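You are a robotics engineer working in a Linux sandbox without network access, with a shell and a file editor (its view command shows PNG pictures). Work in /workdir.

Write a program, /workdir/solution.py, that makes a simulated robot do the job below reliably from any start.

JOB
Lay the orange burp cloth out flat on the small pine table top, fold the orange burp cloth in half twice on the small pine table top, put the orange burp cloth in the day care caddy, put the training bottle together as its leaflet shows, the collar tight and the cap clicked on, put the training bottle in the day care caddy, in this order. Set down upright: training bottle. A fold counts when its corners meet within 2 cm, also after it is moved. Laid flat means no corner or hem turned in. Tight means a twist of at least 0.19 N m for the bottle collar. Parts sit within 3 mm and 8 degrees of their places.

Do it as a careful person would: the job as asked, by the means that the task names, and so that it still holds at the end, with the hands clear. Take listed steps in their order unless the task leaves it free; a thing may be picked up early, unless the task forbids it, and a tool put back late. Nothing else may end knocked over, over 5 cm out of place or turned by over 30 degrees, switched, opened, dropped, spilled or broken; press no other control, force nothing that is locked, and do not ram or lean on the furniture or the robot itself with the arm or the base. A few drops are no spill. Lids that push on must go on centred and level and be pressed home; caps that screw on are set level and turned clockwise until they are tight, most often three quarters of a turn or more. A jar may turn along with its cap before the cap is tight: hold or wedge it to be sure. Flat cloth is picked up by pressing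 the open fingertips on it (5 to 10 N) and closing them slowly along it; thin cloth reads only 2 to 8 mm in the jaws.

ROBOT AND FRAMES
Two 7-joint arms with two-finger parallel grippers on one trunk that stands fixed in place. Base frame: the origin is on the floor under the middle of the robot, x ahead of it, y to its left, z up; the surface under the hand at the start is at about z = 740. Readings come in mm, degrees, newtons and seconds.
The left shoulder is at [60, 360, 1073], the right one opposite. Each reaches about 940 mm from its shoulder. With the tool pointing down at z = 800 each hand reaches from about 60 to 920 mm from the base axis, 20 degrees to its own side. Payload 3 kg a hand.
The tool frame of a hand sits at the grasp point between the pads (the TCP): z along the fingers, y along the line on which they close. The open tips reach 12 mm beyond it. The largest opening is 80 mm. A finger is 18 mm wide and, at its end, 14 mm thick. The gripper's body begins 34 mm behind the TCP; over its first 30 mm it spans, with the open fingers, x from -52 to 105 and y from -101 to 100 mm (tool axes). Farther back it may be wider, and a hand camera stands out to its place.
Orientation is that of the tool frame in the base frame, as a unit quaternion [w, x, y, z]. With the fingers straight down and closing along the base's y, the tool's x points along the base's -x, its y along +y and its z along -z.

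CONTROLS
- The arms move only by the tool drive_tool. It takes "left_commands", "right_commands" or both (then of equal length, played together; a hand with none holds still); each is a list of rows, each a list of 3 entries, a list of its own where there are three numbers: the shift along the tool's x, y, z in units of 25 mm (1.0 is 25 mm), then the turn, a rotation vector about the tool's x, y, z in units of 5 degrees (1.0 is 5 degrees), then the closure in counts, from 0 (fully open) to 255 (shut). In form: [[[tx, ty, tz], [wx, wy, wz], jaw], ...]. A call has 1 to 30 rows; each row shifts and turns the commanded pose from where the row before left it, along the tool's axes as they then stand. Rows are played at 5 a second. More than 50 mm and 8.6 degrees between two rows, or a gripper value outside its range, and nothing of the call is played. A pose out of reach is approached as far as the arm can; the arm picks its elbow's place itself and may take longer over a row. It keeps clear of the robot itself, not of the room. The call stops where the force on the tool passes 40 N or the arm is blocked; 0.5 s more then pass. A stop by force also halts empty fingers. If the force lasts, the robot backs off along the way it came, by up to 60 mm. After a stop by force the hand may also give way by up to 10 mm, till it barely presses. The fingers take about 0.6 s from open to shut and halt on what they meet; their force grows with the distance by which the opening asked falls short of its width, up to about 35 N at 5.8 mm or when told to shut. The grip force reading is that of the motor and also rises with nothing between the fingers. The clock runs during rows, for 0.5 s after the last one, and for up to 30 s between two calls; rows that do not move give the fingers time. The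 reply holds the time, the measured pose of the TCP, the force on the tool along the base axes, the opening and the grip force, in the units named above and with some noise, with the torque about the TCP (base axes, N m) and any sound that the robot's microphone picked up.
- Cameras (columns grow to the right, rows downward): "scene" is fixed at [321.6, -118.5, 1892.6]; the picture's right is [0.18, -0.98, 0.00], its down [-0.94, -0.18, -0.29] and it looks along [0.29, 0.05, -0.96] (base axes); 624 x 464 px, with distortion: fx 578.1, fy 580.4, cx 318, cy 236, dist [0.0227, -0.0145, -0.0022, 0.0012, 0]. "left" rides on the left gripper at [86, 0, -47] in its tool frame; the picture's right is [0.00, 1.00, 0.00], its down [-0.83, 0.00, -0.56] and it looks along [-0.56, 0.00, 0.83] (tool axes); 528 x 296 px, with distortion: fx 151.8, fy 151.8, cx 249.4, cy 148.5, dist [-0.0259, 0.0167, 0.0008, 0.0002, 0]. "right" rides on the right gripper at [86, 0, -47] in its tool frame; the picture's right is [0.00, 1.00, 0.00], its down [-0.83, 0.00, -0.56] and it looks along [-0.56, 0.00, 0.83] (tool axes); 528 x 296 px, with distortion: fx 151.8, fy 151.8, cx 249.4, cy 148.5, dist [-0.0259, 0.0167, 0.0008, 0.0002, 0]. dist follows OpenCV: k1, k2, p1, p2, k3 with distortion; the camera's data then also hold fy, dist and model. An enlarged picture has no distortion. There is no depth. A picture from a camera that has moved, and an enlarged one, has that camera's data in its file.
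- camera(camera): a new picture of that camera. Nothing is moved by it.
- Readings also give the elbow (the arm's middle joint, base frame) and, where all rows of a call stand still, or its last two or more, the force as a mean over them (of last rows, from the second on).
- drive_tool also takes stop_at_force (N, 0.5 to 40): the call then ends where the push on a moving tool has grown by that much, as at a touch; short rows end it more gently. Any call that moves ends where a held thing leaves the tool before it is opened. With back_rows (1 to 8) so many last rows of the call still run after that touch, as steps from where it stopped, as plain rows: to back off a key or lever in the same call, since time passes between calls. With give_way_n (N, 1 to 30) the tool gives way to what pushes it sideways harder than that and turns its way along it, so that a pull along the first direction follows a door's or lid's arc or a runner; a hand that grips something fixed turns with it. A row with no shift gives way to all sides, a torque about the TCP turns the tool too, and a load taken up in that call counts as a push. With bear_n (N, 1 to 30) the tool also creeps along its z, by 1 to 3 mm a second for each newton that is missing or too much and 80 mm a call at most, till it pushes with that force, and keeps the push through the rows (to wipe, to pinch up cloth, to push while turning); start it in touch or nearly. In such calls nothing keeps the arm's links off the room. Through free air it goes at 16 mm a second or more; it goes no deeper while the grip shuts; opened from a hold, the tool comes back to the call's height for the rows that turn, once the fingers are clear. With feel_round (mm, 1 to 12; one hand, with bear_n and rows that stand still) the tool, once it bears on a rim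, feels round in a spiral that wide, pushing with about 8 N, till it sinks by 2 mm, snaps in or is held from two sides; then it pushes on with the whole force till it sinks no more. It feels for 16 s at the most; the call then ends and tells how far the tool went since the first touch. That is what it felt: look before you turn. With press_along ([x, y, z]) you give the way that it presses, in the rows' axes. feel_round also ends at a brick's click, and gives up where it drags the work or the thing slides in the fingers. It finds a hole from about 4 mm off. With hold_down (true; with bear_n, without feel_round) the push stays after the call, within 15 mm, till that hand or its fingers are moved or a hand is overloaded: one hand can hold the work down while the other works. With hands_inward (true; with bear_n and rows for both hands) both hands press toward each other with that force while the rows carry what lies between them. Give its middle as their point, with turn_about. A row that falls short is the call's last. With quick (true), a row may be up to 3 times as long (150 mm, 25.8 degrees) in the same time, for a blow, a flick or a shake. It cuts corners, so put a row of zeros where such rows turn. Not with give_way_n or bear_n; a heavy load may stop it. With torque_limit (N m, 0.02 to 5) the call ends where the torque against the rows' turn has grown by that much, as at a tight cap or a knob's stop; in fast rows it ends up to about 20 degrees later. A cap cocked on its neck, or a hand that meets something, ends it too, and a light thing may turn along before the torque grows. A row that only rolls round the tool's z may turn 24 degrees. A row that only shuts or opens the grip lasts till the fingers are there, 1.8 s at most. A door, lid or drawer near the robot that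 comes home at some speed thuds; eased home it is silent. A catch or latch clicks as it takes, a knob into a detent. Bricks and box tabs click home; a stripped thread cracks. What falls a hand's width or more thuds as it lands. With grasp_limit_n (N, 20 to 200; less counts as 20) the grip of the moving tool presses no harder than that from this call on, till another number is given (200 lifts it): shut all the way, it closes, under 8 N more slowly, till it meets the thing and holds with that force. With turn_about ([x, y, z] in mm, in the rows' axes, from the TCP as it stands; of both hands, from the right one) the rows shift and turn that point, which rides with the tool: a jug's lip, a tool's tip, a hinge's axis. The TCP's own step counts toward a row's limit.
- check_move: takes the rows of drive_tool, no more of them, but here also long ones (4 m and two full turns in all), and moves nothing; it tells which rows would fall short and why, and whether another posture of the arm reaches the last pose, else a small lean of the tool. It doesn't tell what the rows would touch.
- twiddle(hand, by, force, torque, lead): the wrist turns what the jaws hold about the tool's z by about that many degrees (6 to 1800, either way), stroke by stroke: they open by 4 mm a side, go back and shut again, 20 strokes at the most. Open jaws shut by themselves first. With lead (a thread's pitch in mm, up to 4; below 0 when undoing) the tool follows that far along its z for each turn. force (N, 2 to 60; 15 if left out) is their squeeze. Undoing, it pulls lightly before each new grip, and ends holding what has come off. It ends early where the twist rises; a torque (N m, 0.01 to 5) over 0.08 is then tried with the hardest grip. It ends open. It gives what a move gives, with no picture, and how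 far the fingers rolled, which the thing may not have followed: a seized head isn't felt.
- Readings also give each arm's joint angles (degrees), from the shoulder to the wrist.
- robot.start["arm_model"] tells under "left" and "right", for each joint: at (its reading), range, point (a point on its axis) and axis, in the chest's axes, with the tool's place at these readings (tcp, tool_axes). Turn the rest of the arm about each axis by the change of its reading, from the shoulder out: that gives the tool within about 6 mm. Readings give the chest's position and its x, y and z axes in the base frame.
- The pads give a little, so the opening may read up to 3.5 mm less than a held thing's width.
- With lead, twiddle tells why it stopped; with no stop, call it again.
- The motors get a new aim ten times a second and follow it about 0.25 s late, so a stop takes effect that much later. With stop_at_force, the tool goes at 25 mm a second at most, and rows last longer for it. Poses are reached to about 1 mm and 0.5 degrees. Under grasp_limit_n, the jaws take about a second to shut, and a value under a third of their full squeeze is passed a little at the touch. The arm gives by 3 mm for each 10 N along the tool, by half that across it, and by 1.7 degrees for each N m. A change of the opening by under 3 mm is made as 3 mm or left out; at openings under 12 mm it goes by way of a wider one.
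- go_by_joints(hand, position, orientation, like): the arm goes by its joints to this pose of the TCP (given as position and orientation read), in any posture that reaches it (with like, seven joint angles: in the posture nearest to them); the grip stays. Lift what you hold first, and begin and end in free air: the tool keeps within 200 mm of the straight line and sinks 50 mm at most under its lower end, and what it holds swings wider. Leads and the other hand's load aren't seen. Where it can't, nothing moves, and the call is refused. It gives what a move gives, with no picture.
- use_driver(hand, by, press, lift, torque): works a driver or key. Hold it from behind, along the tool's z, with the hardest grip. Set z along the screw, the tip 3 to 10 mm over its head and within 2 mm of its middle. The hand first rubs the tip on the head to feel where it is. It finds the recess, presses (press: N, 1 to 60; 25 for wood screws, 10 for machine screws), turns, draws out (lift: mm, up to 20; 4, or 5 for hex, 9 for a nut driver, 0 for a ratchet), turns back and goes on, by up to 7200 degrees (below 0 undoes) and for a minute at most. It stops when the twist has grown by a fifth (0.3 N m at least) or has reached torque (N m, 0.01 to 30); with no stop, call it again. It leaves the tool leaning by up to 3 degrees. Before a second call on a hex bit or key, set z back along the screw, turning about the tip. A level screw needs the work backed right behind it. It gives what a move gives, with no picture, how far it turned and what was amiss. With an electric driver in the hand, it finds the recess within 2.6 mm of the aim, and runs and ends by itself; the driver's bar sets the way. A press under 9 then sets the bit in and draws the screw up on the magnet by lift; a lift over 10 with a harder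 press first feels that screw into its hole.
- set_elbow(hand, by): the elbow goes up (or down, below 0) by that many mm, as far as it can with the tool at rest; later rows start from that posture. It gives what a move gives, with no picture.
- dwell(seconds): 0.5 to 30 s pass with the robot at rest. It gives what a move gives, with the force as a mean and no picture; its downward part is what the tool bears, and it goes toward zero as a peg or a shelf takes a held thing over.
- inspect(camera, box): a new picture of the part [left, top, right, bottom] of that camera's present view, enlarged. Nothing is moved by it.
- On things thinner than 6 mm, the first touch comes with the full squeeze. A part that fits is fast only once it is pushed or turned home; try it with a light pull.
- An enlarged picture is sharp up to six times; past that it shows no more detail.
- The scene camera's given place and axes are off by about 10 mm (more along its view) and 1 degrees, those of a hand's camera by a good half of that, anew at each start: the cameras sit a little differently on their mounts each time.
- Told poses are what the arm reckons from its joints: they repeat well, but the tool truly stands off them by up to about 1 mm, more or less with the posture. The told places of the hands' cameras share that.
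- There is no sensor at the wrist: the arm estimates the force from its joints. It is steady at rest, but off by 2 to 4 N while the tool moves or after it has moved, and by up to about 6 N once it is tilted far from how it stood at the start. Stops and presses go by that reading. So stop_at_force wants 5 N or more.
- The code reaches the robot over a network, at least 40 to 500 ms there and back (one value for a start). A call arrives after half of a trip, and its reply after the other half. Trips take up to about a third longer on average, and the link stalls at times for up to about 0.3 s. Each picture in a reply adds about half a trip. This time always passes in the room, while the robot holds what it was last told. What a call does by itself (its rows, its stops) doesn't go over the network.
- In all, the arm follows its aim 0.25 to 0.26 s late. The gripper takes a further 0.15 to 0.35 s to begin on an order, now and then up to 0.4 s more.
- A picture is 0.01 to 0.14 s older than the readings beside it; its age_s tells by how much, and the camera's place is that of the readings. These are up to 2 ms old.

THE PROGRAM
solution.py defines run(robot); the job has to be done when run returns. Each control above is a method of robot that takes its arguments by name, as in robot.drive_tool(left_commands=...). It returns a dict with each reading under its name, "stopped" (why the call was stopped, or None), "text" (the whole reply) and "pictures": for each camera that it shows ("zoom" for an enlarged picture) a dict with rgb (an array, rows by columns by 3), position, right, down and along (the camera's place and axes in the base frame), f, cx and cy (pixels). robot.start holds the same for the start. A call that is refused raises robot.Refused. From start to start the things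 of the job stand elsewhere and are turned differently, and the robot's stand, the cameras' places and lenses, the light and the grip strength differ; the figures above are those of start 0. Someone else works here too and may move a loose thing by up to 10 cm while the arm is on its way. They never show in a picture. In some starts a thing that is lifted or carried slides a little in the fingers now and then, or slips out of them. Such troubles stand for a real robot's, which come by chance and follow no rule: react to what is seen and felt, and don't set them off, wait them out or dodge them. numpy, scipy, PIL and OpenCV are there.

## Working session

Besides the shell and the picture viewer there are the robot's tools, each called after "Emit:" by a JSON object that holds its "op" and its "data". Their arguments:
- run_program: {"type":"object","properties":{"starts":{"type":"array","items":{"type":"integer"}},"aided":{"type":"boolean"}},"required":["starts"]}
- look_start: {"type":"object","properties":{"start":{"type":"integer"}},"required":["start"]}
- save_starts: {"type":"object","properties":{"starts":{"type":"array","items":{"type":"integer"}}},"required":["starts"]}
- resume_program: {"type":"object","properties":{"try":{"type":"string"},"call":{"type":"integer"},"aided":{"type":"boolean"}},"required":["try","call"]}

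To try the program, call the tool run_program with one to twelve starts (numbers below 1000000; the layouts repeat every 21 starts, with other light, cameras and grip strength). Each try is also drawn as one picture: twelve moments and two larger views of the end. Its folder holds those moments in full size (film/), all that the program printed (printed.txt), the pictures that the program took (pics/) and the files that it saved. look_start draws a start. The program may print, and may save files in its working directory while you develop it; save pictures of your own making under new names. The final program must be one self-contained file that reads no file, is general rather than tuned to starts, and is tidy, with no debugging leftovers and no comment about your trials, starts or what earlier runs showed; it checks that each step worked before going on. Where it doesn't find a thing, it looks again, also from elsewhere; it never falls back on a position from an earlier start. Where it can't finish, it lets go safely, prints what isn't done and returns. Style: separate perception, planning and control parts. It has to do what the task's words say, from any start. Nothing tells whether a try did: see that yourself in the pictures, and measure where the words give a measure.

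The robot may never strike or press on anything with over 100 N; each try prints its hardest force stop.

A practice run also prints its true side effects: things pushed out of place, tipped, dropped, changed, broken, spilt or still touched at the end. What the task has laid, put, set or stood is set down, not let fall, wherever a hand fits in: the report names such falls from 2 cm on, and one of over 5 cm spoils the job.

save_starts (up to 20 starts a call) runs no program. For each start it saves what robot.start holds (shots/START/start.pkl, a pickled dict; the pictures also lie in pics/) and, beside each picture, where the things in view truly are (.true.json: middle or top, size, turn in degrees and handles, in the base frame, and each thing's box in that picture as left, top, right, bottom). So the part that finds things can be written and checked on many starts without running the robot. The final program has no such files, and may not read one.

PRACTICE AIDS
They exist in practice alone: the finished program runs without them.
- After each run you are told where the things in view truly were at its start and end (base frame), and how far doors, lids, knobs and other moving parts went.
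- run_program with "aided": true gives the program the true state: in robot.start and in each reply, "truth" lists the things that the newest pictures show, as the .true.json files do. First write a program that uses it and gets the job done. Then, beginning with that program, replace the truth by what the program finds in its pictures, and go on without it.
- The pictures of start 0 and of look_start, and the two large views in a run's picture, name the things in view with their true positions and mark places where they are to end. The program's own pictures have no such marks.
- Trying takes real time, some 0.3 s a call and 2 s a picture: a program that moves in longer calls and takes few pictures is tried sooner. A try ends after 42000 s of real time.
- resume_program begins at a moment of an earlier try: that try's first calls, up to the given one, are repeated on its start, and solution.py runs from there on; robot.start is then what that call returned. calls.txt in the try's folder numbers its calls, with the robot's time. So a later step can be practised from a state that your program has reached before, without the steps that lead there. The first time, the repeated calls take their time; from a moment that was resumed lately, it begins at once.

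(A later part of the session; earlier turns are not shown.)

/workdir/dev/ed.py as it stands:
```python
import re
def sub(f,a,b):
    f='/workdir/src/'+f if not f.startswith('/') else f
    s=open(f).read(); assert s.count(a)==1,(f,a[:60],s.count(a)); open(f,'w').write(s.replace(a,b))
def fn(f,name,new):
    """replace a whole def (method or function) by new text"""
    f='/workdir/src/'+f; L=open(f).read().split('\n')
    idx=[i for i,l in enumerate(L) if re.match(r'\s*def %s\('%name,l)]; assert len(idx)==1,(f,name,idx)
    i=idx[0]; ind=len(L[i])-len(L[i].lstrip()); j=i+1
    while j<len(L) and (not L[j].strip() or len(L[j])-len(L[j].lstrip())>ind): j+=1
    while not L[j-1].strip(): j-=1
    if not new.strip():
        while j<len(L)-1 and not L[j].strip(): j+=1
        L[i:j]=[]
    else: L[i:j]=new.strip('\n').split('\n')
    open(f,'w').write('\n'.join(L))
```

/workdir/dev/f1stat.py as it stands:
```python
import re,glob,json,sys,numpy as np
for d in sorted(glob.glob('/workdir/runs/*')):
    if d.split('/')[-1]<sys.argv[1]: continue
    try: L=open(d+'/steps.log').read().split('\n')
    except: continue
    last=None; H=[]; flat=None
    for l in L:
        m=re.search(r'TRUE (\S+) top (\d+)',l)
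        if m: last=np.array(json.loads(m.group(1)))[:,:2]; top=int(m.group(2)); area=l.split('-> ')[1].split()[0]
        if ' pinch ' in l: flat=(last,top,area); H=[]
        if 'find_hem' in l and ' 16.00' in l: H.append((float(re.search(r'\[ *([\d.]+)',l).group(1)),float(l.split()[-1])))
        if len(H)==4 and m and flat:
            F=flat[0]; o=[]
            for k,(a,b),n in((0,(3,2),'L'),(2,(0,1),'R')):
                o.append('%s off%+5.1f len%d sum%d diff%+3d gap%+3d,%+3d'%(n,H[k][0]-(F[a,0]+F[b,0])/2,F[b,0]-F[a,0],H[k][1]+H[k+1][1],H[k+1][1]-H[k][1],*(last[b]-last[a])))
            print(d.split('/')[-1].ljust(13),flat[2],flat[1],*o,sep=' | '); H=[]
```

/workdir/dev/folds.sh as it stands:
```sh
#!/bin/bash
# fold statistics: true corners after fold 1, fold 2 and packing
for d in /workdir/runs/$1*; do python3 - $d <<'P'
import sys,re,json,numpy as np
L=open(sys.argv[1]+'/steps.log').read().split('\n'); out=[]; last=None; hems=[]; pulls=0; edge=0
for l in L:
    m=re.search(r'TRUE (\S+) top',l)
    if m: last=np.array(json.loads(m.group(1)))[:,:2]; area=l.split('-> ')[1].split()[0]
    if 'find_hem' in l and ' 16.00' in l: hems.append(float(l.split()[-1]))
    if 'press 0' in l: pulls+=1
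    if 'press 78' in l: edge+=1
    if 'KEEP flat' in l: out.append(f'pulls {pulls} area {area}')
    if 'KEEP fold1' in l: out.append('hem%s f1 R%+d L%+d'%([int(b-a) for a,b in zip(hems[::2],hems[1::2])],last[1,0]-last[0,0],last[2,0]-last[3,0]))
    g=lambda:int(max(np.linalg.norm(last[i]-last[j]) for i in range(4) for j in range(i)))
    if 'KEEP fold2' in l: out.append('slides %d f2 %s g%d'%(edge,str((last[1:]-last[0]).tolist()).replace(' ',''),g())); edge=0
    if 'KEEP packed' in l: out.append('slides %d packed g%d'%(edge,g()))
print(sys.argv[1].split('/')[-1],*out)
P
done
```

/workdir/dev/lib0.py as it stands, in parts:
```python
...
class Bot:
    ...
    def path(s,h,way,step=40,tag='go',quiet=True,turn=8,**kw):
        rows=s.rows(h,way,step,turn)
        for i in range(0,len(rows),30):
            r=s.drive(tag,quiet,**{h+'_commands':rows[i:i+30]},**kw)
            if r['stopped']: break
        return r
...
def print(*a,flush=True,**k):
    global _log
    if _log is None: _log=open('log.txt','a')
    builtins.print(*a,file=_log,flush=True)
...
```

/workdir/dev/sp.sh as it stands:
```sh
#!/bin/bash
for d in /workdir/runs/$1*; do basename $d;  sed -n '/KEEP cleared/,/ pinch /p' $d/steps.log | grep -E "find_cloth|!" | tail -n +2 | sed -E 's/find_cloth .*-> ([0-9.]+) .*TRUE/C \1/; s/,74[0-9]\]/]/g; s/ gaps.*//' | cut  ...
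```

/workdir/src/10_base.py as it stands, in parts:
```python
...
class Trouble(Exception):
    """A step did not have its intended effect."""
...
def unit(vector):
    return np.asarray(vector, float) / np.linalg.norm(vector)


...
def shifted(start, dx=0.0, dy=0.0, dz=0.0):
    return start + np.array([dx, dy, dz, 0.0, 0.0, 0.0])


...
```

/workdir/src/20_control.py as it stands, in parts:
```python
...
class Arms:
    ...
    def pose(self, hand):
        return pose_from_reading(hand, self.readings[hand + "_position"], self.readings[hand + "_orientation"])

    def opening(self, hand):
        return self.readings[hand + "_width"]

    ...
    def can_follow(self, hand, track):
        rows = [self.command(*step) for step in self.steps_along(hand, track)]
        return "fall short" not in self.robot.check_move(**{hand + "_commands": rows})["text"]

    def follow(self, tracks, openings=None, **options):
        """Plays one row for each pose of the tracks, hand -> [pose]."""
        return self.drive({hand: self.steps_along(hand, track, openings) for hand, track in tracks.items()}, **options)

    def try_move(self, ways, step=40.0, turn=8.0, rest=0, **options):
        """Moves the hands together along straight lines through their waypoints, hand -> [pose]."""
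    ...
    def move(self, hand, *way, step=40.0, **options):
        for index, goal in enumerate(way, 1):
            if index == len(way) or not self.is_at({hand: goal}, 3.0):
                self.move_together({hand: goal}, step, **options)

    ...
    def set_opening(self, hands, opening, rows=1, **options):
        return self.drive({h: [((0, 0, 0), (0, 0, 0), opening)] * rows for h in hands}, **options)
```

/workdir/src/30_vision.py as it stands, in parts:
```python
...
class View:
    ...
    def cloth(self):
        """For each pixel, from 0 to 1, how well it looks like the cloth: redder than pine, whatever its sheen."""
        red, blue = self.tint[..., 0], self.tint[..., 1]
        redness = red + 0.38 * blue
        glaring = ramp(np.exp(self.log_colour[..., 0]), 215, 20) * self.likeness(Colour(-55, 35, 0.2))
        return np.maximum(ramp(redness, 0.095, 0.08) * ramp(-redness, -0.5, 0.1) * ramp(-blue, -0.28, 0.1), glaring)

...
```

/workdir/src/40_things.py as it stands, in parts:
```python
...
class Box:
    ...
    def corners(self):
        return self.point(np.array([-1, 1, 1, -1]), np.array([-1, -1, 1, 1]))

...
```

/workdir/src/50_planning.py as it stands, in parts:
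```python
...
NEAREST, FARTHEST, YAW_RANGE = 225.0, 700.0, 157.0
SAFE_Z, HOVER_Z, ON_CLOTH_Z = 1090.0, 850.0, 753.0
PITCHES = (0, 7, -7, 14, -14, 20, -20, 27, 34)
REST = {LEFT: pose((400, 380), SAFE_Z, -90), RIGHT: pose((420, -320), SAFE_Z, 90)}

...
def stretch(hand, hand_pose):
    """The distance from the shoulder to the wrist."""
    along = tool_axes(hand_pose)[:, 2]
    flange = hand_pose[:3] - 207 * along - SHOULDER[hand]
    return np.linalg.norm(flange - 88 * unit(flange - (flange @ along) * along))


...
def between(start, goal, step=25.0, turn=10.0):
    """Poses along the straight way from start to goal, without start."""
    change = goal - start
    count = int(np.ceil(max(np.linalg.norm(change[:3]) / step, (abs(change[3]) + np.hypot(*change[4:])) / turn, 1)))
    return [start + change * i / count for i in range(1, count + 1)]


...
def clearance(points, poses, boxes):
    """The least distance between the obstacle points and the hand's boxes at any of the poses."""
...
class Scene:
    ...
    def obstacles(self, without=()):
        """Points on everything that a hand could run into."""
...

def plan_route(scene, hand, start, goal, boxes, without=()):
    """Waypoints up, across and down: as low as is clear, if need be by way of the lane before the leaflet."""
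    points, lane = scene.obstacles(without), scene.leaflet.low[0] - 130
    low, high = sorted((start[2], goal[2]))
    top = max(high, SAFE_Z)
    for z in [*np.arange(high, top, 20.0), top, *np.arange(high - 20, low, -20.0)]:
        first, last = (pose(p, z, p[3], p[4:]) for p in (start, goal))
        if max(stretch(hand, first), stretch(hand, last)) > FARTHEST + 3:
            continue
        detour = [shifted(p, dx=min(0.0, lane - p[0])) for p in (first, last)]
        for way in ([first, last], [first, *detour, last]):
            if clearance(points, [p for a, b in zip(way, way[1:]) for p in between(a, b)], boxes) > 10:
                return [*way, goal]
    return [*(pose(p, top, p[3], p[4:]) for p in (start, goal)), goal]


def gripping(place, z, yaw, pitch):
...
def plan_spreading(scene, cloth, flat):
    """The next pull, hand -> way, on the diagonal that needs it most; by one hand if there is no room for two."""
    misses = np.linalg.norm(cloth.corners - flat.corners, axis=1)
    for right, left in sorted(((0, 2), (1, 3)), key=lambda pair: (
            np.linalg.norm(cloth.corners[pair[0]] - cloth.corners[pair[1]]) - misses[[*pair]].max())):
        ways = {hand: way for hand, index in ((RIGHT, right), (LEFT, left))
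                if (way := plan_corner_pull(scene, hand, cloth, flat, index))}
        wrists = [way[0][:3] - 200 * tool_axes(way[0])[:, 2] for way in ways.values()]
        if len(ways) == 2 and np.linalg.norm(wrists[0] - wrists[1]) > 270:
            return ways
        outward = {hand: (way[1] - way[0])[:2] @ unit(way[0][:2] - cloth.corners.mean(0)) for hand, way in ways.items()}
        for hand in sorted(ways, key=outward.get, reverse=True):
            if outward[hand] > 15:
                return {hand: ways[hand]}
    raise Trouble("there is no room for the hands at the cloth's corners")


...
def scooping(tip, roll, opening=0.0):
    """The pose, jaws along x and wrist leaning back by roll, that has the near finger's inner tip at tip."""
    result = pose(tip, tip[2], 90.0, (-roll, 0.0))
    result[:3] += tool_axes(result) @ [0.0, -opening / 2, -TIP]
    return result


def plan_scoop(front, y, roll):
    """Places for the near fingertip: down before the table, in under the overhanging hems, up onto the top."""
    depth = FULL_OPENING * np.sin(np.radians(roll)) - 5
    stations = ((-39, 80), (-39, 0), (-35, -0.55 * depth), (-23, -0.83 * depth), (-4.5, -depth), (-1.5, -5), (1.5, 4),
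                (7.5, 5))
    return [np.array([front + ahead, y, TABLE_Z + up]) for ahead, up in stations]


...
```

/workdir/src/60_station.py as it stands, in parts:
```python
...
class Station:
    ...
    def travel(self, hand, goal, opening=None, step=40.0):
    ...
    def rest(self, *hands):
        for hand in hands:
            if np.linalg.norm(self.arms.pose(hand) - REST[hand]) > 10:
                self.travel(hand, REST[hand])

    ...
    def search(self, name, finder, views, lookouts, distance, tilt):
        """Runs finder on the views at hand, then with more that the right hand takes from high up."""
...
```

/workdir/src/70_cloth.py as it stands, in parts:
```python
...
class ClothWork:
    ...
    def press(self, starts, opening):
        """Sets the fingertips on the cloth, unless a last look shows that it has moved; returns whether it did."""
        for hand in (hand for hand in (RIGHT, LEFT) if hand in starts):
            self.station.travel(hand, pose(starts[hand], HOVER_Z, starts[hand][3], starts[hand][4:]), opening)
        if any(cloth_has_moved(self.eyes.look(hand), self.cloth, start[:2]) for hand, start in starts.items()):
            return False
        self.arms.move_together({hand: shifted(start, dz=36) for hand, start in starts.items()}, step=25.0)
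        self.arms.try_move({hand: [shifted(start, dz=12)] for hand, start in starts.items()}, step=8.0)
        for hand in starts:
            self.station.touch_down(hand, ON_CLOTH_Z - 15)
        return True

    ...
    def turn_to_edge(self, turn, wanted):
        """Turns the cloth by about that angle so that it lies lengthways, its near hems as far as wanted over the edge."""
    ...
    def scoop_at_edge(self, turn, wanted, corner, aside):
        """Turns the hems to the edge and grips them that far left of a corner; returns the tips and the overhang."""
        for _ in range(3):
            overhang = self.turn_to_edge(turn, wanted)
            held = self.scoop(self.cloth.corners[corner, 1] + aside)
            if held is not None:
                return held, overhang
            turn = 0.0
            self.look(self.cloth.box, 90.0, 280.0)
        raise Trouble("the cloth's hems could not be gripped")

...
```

View /workdir/runs/110_start214/film.png

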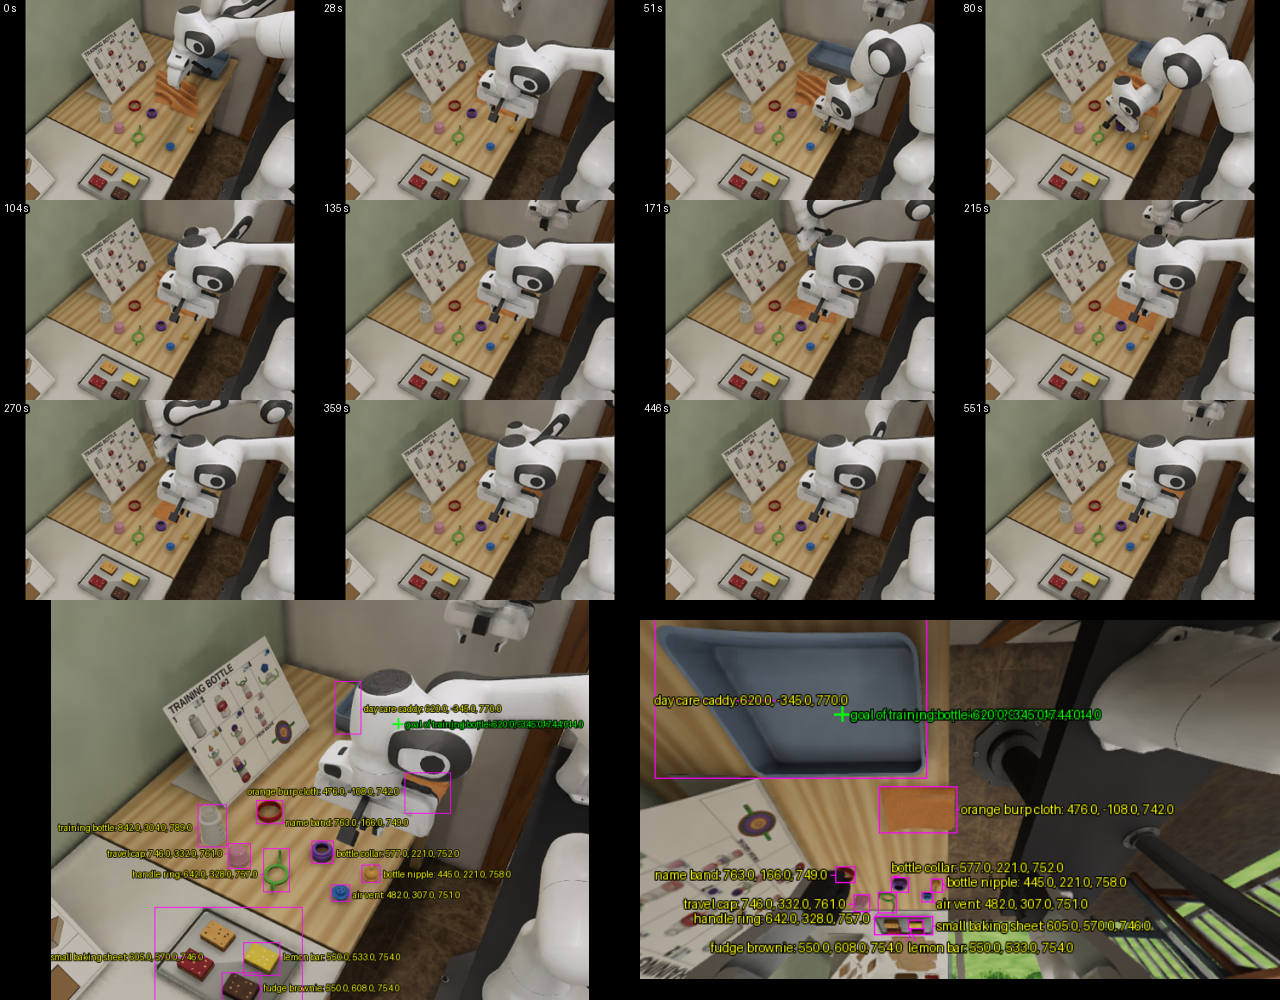

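```bash
cd /workdir; cat > dev/wall.py <<'E'
import re,sys,glob,numpy as np
for d in sorted(sum((glob.glob(f'/workdir/runs/{r}*') for r in sys.argv[2:]),[])):
    t=re.search(r'find_table.*?Box\[ *([\d.]+) +([-\d.]+) *\]',open(d+'/steps.log').read())
    if not t: continue
    cx,cy=map(float,t.groups()); wall=cy-462; out=[]; seen=set()
    for l in open(d+'/calls.log'):
        m=re.search(r'r\[\d+\] \[([^\]]*)\].*?E\[([^\]]*)\] J\[([^\]]*)\]',l)
        if not m: continue
        p,e,j=[np.array([float(v) for v in g.split(',')]).astype(int) for g in m.groups()]
        if (e[1]-wall<int(sys.argv[1]) or 'leant' in l) and tuple(p//25) not in seen:
            seen.add(tuple(p//25)); out.append(f"{l.split()[0]}:{p.tolist()}c{e[1]-wall:.0f}x{e[0]-cx+360:.0f}j{j[:3].tolist()}{'!' if 'leant' in l else ''}".replace(' ',''))
    print(d.split('/')[-1],int(cx-360),int(cy),*out[:14])
E
python dev/wall.py 140 104 109 110
```

```text
104_start212 447 -33 22:[419,-320,1091]c96x-494j[15,-35,-8] 75:[419,-319,1117]c95x-496j[15,-35,-7] 284:[598,-107,756]c139x-110j[-9,46,33] 287:[530,-106,854]c131x-188j[-18,26,45]
104_start228 250 -82 83:[339,-148,1105]c133x-259j[40,-30,3] 100:[372,-227,1044]c135x-269j[32,-31,-2] 284:[387,-380,920]c102x-243j[28,-27,-37] 288:[387,-379,927]c110x-248j[24,-27,-33]! 289:[387,-380,980]c98x-294j[23,-36,-29]
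109_start211 399 -83 315:[419,-320,1089]c126x-443j[21,-35,-13]
109_start213 349 -134
109_start214 400 -32 5:[505,-241,1055]c135x-303j[13,-8,-5] 22:[419,-318,1089]c80x-444j[20,-35,-12] 61:[419,-320,1113]c80x-447j[20,-36,-12] 74:[446,-305,1120]c92x-418j[19,-30,-9]!
109_start216 349 -83 393:[421,-318,1089]c97x-383j[30,-36,-21]
109_start217 349 -82 688:[420,-320,1090]c127x-391j[21,-35,-13]
109_start218 448 -131
110_start214 399 -32 5:[505,-240,1055]c135x-303j[13,-8,-5] 22:[420,-318,1089]c80x-443j[20,-35,-12] 61:[419,-320,1112]c79x-447j[20,-36,-11] 77:[449,-180,1043]c132x-335j[34,-14,-4] 86:[450,-181,1112]c120x-351j[35,-18,-4] 103:[450,-177,1044]c133x-333j[34,-14,-4] 263:[551,-107,754]c136x-75j[-10,42,33] 266:[478,-108,851]c132x-167j[-22,21,50] 308:[539,-332,965]c135x-274j[17,-3,-13]
110_start216 349 -83 69:[419,-319,1114]c126x-396j[21,-36,-13] 70:[420,-321,1091]c127x-391j[21,-35,-13]
110_start218 448 -132
110_start228 251 -82 92:[419,-319,1116]c110x-294j[26,-37,-16]
```

```bash
cd /workdir; python - <<'E'
import sys; sys.path.insert(0,'dev')
from ed import *
fn('50_planning.py','plan_route','''
def plan_route(scene, hand, start, goal, boxes, without=()):
    """Waypoints up or down, across and on to goal: as low as is clear, if need be by the lane before the leaflet."""
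    points, lane = scene.obstacles(without), scene.leaflet.low[0] - 130
    low, high = sorted((start[2], goal[2]))
    usual, top = np.clip(CROSSING_Z, low, high), max(high, SAFE_Z)
    for z in [*np.arange(usual, top, 20.0), top, *np.arange(usual - 20, CROSSING_Z - 20, -20.0)]:
        first, last = (pose(p, z, p[3], p[4:]) for p in (start, goal))
        if max(stretch(hand, first), stretch(hand, last)) > FARTHEST + 3:
            continue
        detour = [shifted(p, dx=min(0.0, lane - p[0])) for p in (first, last)]
        for way in ([first, last], [first, *detour, last]):
            if clearance(points, [p for a, b in zip(way, way[1:]) for p in between(a, b)], boxes) > 10:
                return [*way, goal]
    return [*(pose(p, top, p[3], p[4:]) for p in (start, goal)), goal]
''')
sub('50_planning.py','SAFE_Z, HOVER_Z, ON_CLOTH_Z = 1090.0, 850.0, 753.0','SAFE_Z, CROSSING_Z, HOVER_Z, ON_CLOTH_Z = 1090.0, 950.0, 850.0, 753.0')
sub('50_planning.py','RIGHT: pose((420, -320), SAFE_Z, 90)','RIGHT: pose((570, -320), SAFE_Z, 90)')
sub('50_planning.py','''((RIGHT, right), (LEFT, left))''','((LEFT, left), (RIGHT, right))')
sub('50_planning.py','''        outward = {hand: (way[1] - way[0])[:2] @ unit(way[0][:2] - cloth.corners.mean(0)) for hand, way in ways.items()}
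        for hand in sorted(ways, key=outward.get, reverse=True):
            if outward[hand] > 15:
                return {hand: ways[hand]}
''','''        for hand, (start, goal) in ways.items():
            if (goal - start)[:2] @ unit(start[:2] - cloth.corners.mean(0)) > 25:
                return {hand: [start, goal]}
''')
sub('50_planning.py','''    stations = ((-39, 80), (-39, 0), (-35, -0.55 * depth), (-23, -0.83 * depth), (-4.5, -depth), (-1.5, -5), (1.5, 4),
                (7.5, 5))''','''    stations = ((-39, 80), (-39, 0), (-35, -0.55 * depth), (-23, -0.83 * depth), (-7, -depth), (-4, -5), (0, 4),
                (7.5, 5))''')
sub('70_cloth.py','''        for hand in (hand for hand in (RIGHT, LEFT) if hand in starts):
            self.station.travel(hand, pose(starts[hand], HOVER_Z, starts[hand][3], starts[hand][4:]), opening)
''','''        for hand in (RIGHT, LEFT):
            if hand in starts:
                self.station.travel(hand, pose(starts[hand], HOVER_Z, starts[hand][3], starts[hand][4:]), opening)
            else:
                self.station.rest(hand)
''')
fn('70_cloth.py','scoop','''
    def scoop(self, x, y):
        """Grips the hems over the edge at x from below and above; returns where the fingertips are, or None."""
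        for roll in (25.0, 22.0, 19.0, 16.0):
            tips = plan_scoop(x, y, roll)
            way = [scooping(tip, roll, FULL_OPENING) for tip in tips]
            self.station.travel(RIGHT, way[0], FULL_OPENING)
            if self.arms.can_follow(RIGHT, [shifted(p, dx=-4) for p in way]):
                break
        else:
            raise Trouble("the table's front edge is out of reach")
        self.arms.move(RIGHT, way[1], step=20.0)
        if self.arms.try_move({RIGHT: way[2:]}, step=7.0, stop_at_force=12.0) is None:
            widths = list(np.linspace(FULL_OPENING, 0, 9)[1:])
            self.arms.follow({RIGHT: [scooping(tips[-1], roll, w) for w in [FULL_OPENING] * 2 + widths]},
                             widths + [0.0, 0.0], grasp_limit_n=200)
            if 1.0 < self.arms.opening(RIGHT) < 9.0:
                return tips[-1]
            self.arms.set_opening([RIGHT], max(30.0, self.arms.opening(RIGHT)))
        here = self.arms.pose(RIGHT)
        self.arms.try_move({RIGHT: [shifted(here, dx=-6), shifted(here, dx=min(-6.0, way[0][0] - here[0]), dz=15),
                                    way[0]]}, step=10.0)
        return None
''')
sub('70_cloth.py','''        for _ in range(3):
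            overhang = self.turn_to_edge(turn, wanted)
            held = self.scoop(self.cloth.corners[corner, 1] + aside)''','''        for margin in (0.0, 2.0, 3.0):
            overhang = self.turn_to_edge(turn, wanted)
            held = self.scoop(self.scene.front - margin, self.cloth.corners[corner, 1] + aside)''')
E
cd dev; python t_plan.py | sed -E 's/\] .*first/] first/; s/ in .*//' | tr '\n' ';'
```

```text
0 [710 -82] first [(2, 101)];1 [760 -82] first [(2, 131)];2 [810 -32] first [(2, 59)];3 [ 710 -133] first [(2, 105)];4 [760 -32] first [(2, 94)];5 [610 -82] first [(2, 151)];6 [710 -83] first [(2, 134)];7 [710 -82] first [(2, 118)];8 [ 810 -132] first [(0, 157)];9 [760 -33] first [(2, 129)];10 [610 -83] first [(2, 171)];11 [610 -82] first [(2, 160)];12 [ 710 -133] first [(2, 88)];13 [710 -33] first [(2, 120)];14 [710 -83] first [(0, 160)];15 [760 -82] first [(2, 126)];16 [710 -82] first [(2, 133)];17 [710 -33] first [(2, 119)];18 [610 -82] first [(2, 150)];19 [710 -82] first [(2, 64)];20 [ 660 -132] first [(2, 144)];bad 0;
```

Emit:
{"op": "run_program", "data": {"starts": [214,216,218,228], "aided": true}}

```text
start 214: the program ran to its end; ended at 624 s after 368 calls; force stops 0; side effects: none; picture: runs/111_start214/film.png
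truly, at the start (base frame, mm): orange burp cloth middle [623.0, -40.0, 751.0], its own corners [[555.0, -160.0, 741.0], [800.0, -166.0, 746.0], [693.0, 82.0, 741.0], [446.0, 86.0, 742.0]], 61% lying open; small pine table top top [760.0, -32.0, 740.0], turned 90.0 degrees; day caddy top [620.0, -345.0, 744.0], turned -90.0 degrees; training bottle middle [842.0, 304.0, 789.0], turned -81.0 degrees; name band middle [763.0, 166.0, 749.0], turned 35.0 degrees; handle ring middle [642.0, 328.0, 757.0], turned -68.0 degrees; air vent middle [482.0, 307.0, 751.0], turned 101.0 degrees; bottle nipple middle [440.0, 165.0, 758.0], turned -83.0 degrees; bottle collar middle [658.0, 170.0, 752.0], turned 126.0 degrees; travel cap middle [746.0, 332.0, 761.0], turned -84.0 degrees; day care caddy middle [620.0, -345.0, 770.0], turned -90.0 degrees
truly, at the end (base frame, mm): orange burp cloth middle [635.0, -345.0, 746.0], its own corners [[539.0, -287.0, 745.0], [540.0, -287.0, 745.0], [552.0, -292.0, 749.0], [540.0, -288.0, 747.0]], 27% lying open; small pine table top top [760.0, -32.0, 740.0], turned 90.0 degrees; day caddy top [620.0, -345.0, 744.0], turned -90.0 degrees; training bottle middle [842.0, 304.0, 789.0], turned -81.0 degrees; name band middle [763.0, 166.0, 749.0], turned 35.0 degrees; handle ring middle [642.0, 328.0, 757.0], turned -68.0 degrees; air vent middle [482.0, 307.0, 751.0], turned 101.0 degrees; bottle nipple middle [445.0, 220.0, 758.0], turned -86.0 degrees; bottle collar middle [566.0, 231.0, 752.0], turned 140.0 degrees; travel cap middle [746.0, 332.0, 761.0], turned -84.0 degrees; day care caddy middle [620.0, -345.0, 770.0], turned -90.0 degrees; lemon bar middle [550.0, 533.0, 754.0], turned -89.0 degrees; fudge brownie middle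 [550.0, 608.0, 754.0], turned -87.0 degrees
Stopped: CLOTH OK.
Not done: put the bottle together; put the bottle in the caddy.

start 216: the program ran to its end; ended at 469 s after 311 calls; force stops 0; side effects: none; picture: runs/111_start216/film.png
truly, at the start (base frame, mm): orange burp cloth middle [548.0, -111.0, 751.0], its own corners [[453.0, -210.0, 741.0], [689.0, -277.0, 746.0], [645.0, -9.0, 741.0], [406.0, 54.0, 742.0]], 60% lying open; small pine table top top [710.0, -82.0, 740.0], turned 90.0 degrees; day caddy top [570.0, -395.0, 744.0], turned -90.0 degrees; training bottle middle [638.0, 298.0, 789.0], turned 152.0 degrees; name band middle [759.0, 211.0, 749.0], turned 62.0 degrees; handle ring middle [455.0, 172.0, 757.0], turned 56.0 degrees; air vent middle [477.0, 317.0, 751.0], turned 66.0 degrees; bottle nipple middle [637.0, 177.0, 758.0], turned 46.0 degrees; bottle collar middle [741.0, 377.0, 752.0], turned 99.0 degrees; travel cap middle [741.0, 84.0, 761.0], turned -97.0 degrees; chocolate chip blondie middle [610.0, 483.0, 754.0], turned -93.0 degrees; lemon bar middle [500.0, 483.0, 754.0], turned -89.0 degrees; small baking sheet middle [555.0, 520.0, 746.0], turned -90.0 degrees; day care caddy middle [570.0, -395.0, 770.0], turned -90.0 degrees; raspberry bar middle [610.0, 558.0, 754.0], turned -91.0 degrees; fudge brownie middle [500.0, 558.0, 754.0], turned -87.0 degrees
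truly, at the end (base frame, mm): orange burp cloth middle [583.0, -393.0, 747.0], its own corners [[493.0, -328.0, 745.0], [492.0, -332.0, 745.0], [497.0, -334.0, 750.0], [486.0, -332.0, 749.0]], 27% lying open; small pine table top top [710.0, -82.0, 740.0], turned 90.0 degrees; day caddy top [570.0, -395.0, 744.0], turned -90.0 degrees; training bottle middle [638.0, 298.0, 789.0], turned 152.0 degrees; name band middle [759.0, 211.0, 749.0], turned 62.0 degrees; handle ring middle [425.0, 209.0, 757.0], turned 60.0 degrees; air vent middle [477.0, 317.0, 751.0], turned 66.0 degrees; bottle nipple middle [637.0, 177.0, 758.0], turned 46.0 degrees; bottle collar middle [741.0, 377.0, 752.0], turned 99.0 degrees; travel cap middle [741.0, 84.0, 761.0], turned -97.0 degrees; day care caddy middle [570.0, -395.0, 770.0], turned -90.0 degrees; lemon bar middle [500.0, 483.0, 754.0], turned -89.0 degrees; fudge brownie middle [500.0, 558.0, 754.0], turned -87.0 degrees; small baking sheet middle [555.0, 520.0, 746.0], turned -90.0 degrees; chocolate chip blondie middle [610.0, 483.0, 754.0], turned -93.0 degrees; raspberry bar middle [610.0, 558.0, 754.0], turned -91.0 degrees
Stopped: CLOTH OK.
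Not done: put the bottle together; put the bottle in the caddy.

start 218: the program ran to its end; ended at 641 s after 363 calls; force stops 0; side effects: none; picture: runs/111_start218/film.png
truly, at the start (base frame, mm): orange burp cloth middle [720.0, -158.0, 751.0], its own corners [[638.0, -267.0, 741.0], [879.0, -307.0, 746.0], [805.0, -46.0, 741.0], [561.0, -10.0, 742.0]], 60% lying open; small pine table top top [810.0, -133.0, 740.0], turned 90.0 degrees; day caddy top [670.0, -445.0, 744.0], turned -90.0 degrees; training bottle middle [792.0, 252.0, 789.0], turned -177.0 degrees; name band middle [716.0, 108.0, 749.0], turned 138.0 degrees; handle ring middle [508.0, 159.0, 757.0], turned -93.0 degrees; air vent middle [554.0, 281.0, 751.0], turned 30.0 degrees; bottle nipple middle [613.0, 128.0, 758.0], turned 6.0 degrees; bottle collar middle [646.0, 210.0, 752.0], turned -45.0 degrees; travel cap middle [815.0, 132.0, 761.0], turned 134.0 degrees; day care caddy middle [670.0, -445.0, 770.0], turned -90.0 degrees; lemon bar middle [600.0, 432.0, 754.0], turned -89.0 degrees; chocolate chip blondie middle [710.0, 432.0, 754.0], turned -93.0 degrees; bottle leaflet middle [995.0, -149.0, 873.0], turned -94.0 degrees; small baking sheet middle [655.0, 470.0, 746.0], turned -90.0 degrees
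truly, at the end (base frame, mm): orange burp cloth middle [621.0, -111.0, 741.0], its own corners [[482.0, -302.0, 741.0], [757.0, -303.0, 741.0], [755.0, 73.0, 741.0], [479.0, 73.0, 741.0]], 100% lying open; small pine table top top [810.0, -133.0, 740.0], turned 90.0 degrees; day caddy top [670.0, -445.0, 744.0], turned -90.0 degrees; training bottle middle [792.0, 252.0, 789.0], turned -177.0 degrees; name band middle [715.0, 131.0, 749.0], turned 109.0 degrees; handle ring middle [508.0, 159.0, 757.0], turned -93.0 degrees; air vent middle [554.0, 281.0, 751.0], turned 30.0 degrees; bottle nipple middle [613.0, 128.0, 758.0], turned 6.0 degrees; bottle collar middle [646.0, 210.0, 752.0], turned -45.0 degrees; travel cap middle [815.0, 132.0, 761.0], turned 134.0 degrees; day care caddy middle [670.0, -445.0, 770.0], turned -90.0 degrees; lemon bar middle [600.0, 432.0, 754.0], turned -89.0 degrees; fudge brownie middle [600.0, 507.0, 754.0], turned -87.0 degrees; small baking sheet middle [655.0, 470.0, 746.0], turned -90.0 degrees
Stopped: the cloth could not be pinched up evenly.
Not done: fold the cloth in half twice; put the cloth in the caddy; put the bottle together; put the bottle in the caddy.

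start 228: the program ran to its end; ended at 615 s after 350 calls; force stops 1, the hardest at 60 N; side effects: none; picture: runs/111_start228/film.png
truly, at the start (base frame, mm): orange burp cloth middle [413.0, -72.0, 751.0], its own corners [[318.0, -171.0, 741.0], [557.0, -235.0, 745.0], [509.0, 31.0, 741.0], [269.0, 91.0, 742.0]], 60% lying open; small pine table top top [610.0, -82.0, 740.0], turned 90.0 degrees; day caddy top [470.0, -395.0, 744.0], turned -90.0 degrees; training bottle middle [541.0, 211.0, 789.0], turned -7.0 degrees; name band middle [765.0, 264.0, 749.0], turned -86.0 degrees; handle ring middle [308.0, 289.0, 757.0], turned 73.0 degrees; air vent middle [415.0, 147.0, 751.0], turned 150.0 degrees; bottle nipple middle [642.0, 163.0, 758.0], turned -101.0 degrees; bottle collar middle [315.0, 158.0, 752.0], turned -32.0 degrees; travel cap middle [793.0, 166.0, 761.0], turned 102.0 degrees; day care caddy middle [470.0, -395.0, 770.0], turned -90.0 degrees; chocolate chip blondie middle [510.0, 483.0, 754.0], turned -93.0 degrees; bottle leaflet middle [794.0, -157.0, 873.0], turned -96.0 degrees; lemon bar middle [400.0, 483.0, 754.0], turned -89.0 degrees; small baking sheet middle [455.0, 520.0, 746.0], turned -90.0 degrees; raspberry bar middle [510.0, 558.0, 754.0], turned -91.0 degrees
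truly, at the end (base frame, mm): orange burp cloth middle [489.0, -396.0, 746.0], its own corners [[397.0, -332.0, 746.0], [396.0, -332.0, 745.0], [405.0, -336.0, 748.0], [401.0, -329.0, 746.0]], 27% lying open; small pine table top top [610.0, -82.0, 740.0], turned 90.0 degrees; day caddy top [470.0, -395.0, 744.0], turned -90.0 degrees; training bottle middle [547.0, 270.0, 789.0], turned -10.0 degrees; name band middle [765.0, 264.0, 749.0], turned -86.0 degrees; handle ring middle [308.0, 289.0, 757.0], turned 73.0 degrees; air vent middle [417.0, 170.0, 751.0], turned 153.0 degrees; bottle nipple middle [642.0, 163.0, 758.0], turned -101.0 degrees; bottle collar middle [426.0, 339.0, 752.0], turned 13.0 degrees; travel cap middle [793.0, 166.0, 761.0], turned 102.0 degrees; lemon bar middle [400.0, 483.0, 754.0], turned -89.0 degrees; day care caddy middle [470.0, -395.0, 770.0], turned -90.0 degrees; chocolate chip blondie middle [510.0, 483.0, 754.0], turned -93.0 degrees; small baking sheet middle [455.0, 520.0, 746.0], turned -90.0 degrees; fudge brownie middle [400.0, 558.0, 754.0], turned -87.0 degrees; bottle leaflet middle [794.0, -157.0, 873.0], turned -96.0 degrees
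truly, parts that move: brown pizza box inner wall turns from 90 (shut) to 0 (open) degrees: -0 at the start, -0 to -0 on the way, -0 at the end
Stopped: CLOTH OK.
Not done: put the bottle together; put the bottle in the caddy.
```

```bash
cd /workdir; dev/folds.sh 111; python dev/f1stat.py 111; dev/sp.sh 111; python dev/wall.py 130 111
```

```text
111_start214 pulls 4 area 0.967 hem[6, 5] f1 R+4 L+7 slides 3 f2 [[0,2],[-10,7],[2,1]] g13 slides 4 packed g13
111_start216 pulls 3 area 0.964 hem[3, 5] f1 R+5 L+5 slides 2 f2 [[1,4],[-8,8],[4,3]] g13 slides 3 packed g11
111_start218 pulls 3 area 0.968 pulls 4 area 0.973 pulls 5 area 0.992 pulls 5 area 0.985 pulls 5 area 0.992 pulls 7 area 0.996
111_start228 pulls 2 area 0.960 hem[7, 6] f1 R+4 L+4 slides 4 f2 [[2,1],[-4,4],[-2,-3]] g7 slides 2 packed g9
111_start214  | 0.967 | 746 | L off +0.0 len275 sum234 diff +6 gap +7, +1 | R off +0.5 len275 sum232 diff +5 gap +4, +0
111_start216  | 0.964 | 743 | L off -2.7 len276 sum231 diff +3 gap +5, -1 | R off -1.5 len273 sum230 diff +5 gap +5, -2
111_start228  | 0.960 | 750 | L off -2.1 len279 sum231 diff +7 gap +4, +0 | R off -2.6 len266 sum231 diff +6 gap +4, -2
111_start214
66 C 0.602 [[555,-160],[800,-166],[693,82],[446,86]] top 777 0.61
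87 find_cloth [570.2 -15.1] [181. 231.] -> None TRUE [[555,-160],[801,-167],[704,176],[436,110]] top 773 0.82
90 C 0.792 [[555,-160],[801,-167],[704,176],[436,110]] top 773 0.82
91 C 0.800 [[555,-160],[801,-167],[704,176],[436,110]] top 773 0.82
107 C 0.912 [[434,-207],[705,-223],[711,146],[437,143]] top 758 0.94
130 C 0.947 [[430,-205],[704,-205],[706,170],[430,161]] top 753 0.97
153 C 0.967 [[430,-202],[705,-205],[706,170],[431,172]] top 746 0.98
111_start216
60 C 0.585 [[453,-210],[689,-277],[645,-9],[406,54]] top 776 0.6
81 C 0.891 [[451,-218],[713,-245],[680,126],[404,107]] top 757 0.92
105 C 0.939 [[406,-250],[681,-251],[678,126],[404,114]] top 755 0.97
129 C 0.964 [[405,-247],[678,-252],[679,126],[403,126]] top 743 0.99
111_start218
52 C 0.591 [[638,-267],[879,-307],[805,-46],[561,-10]] top 776 0.6
73 find_cloth [ 618.2 -114.4] [181. 231.] -> None TRUE [[638,-278],[896,-225],[754,84,751],[507,22]] top 767 0.84
76 C 0.791 [[638,-278],[896,-225],[754,84,751],[507,22]] top 767 0.84
77 C 0.810 [[638,-278],[896,-225],[754,84,751],[507,22]] top 767 0.84
101 C 0.934 [[488,-304],[762,-302],[752,72],[489,64]] top 755 0.96
124 C 0.968 [[485,-299],[758,-304],[755,72],[482,75]] top 747 0.98
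111_start228
83 C 0.599 [[318,-171],[557,-235],[509,31],[269,91]] top 776 0.6
104 find_cloth [492.2 -64.1] [181. 231.] -> None TRUE [[311,-172],[563,-251],[632,120],[366,170]] top 755 0.93
107 C 0.892 [[311,-172],[563,-251],[632,120],[366,170]] top 755 0.93
108 C 0.913 [[311,-172],[563,-251],[632,120],[366,170]] top 755 0.93
132 C 0.960 [[356,-247],[622,-250],[632,120],[353,125]] top 750 0.96
111_start214 400 -32
111_start216 349 -83
111_start218 448 -132
111_start228 250 -82
```

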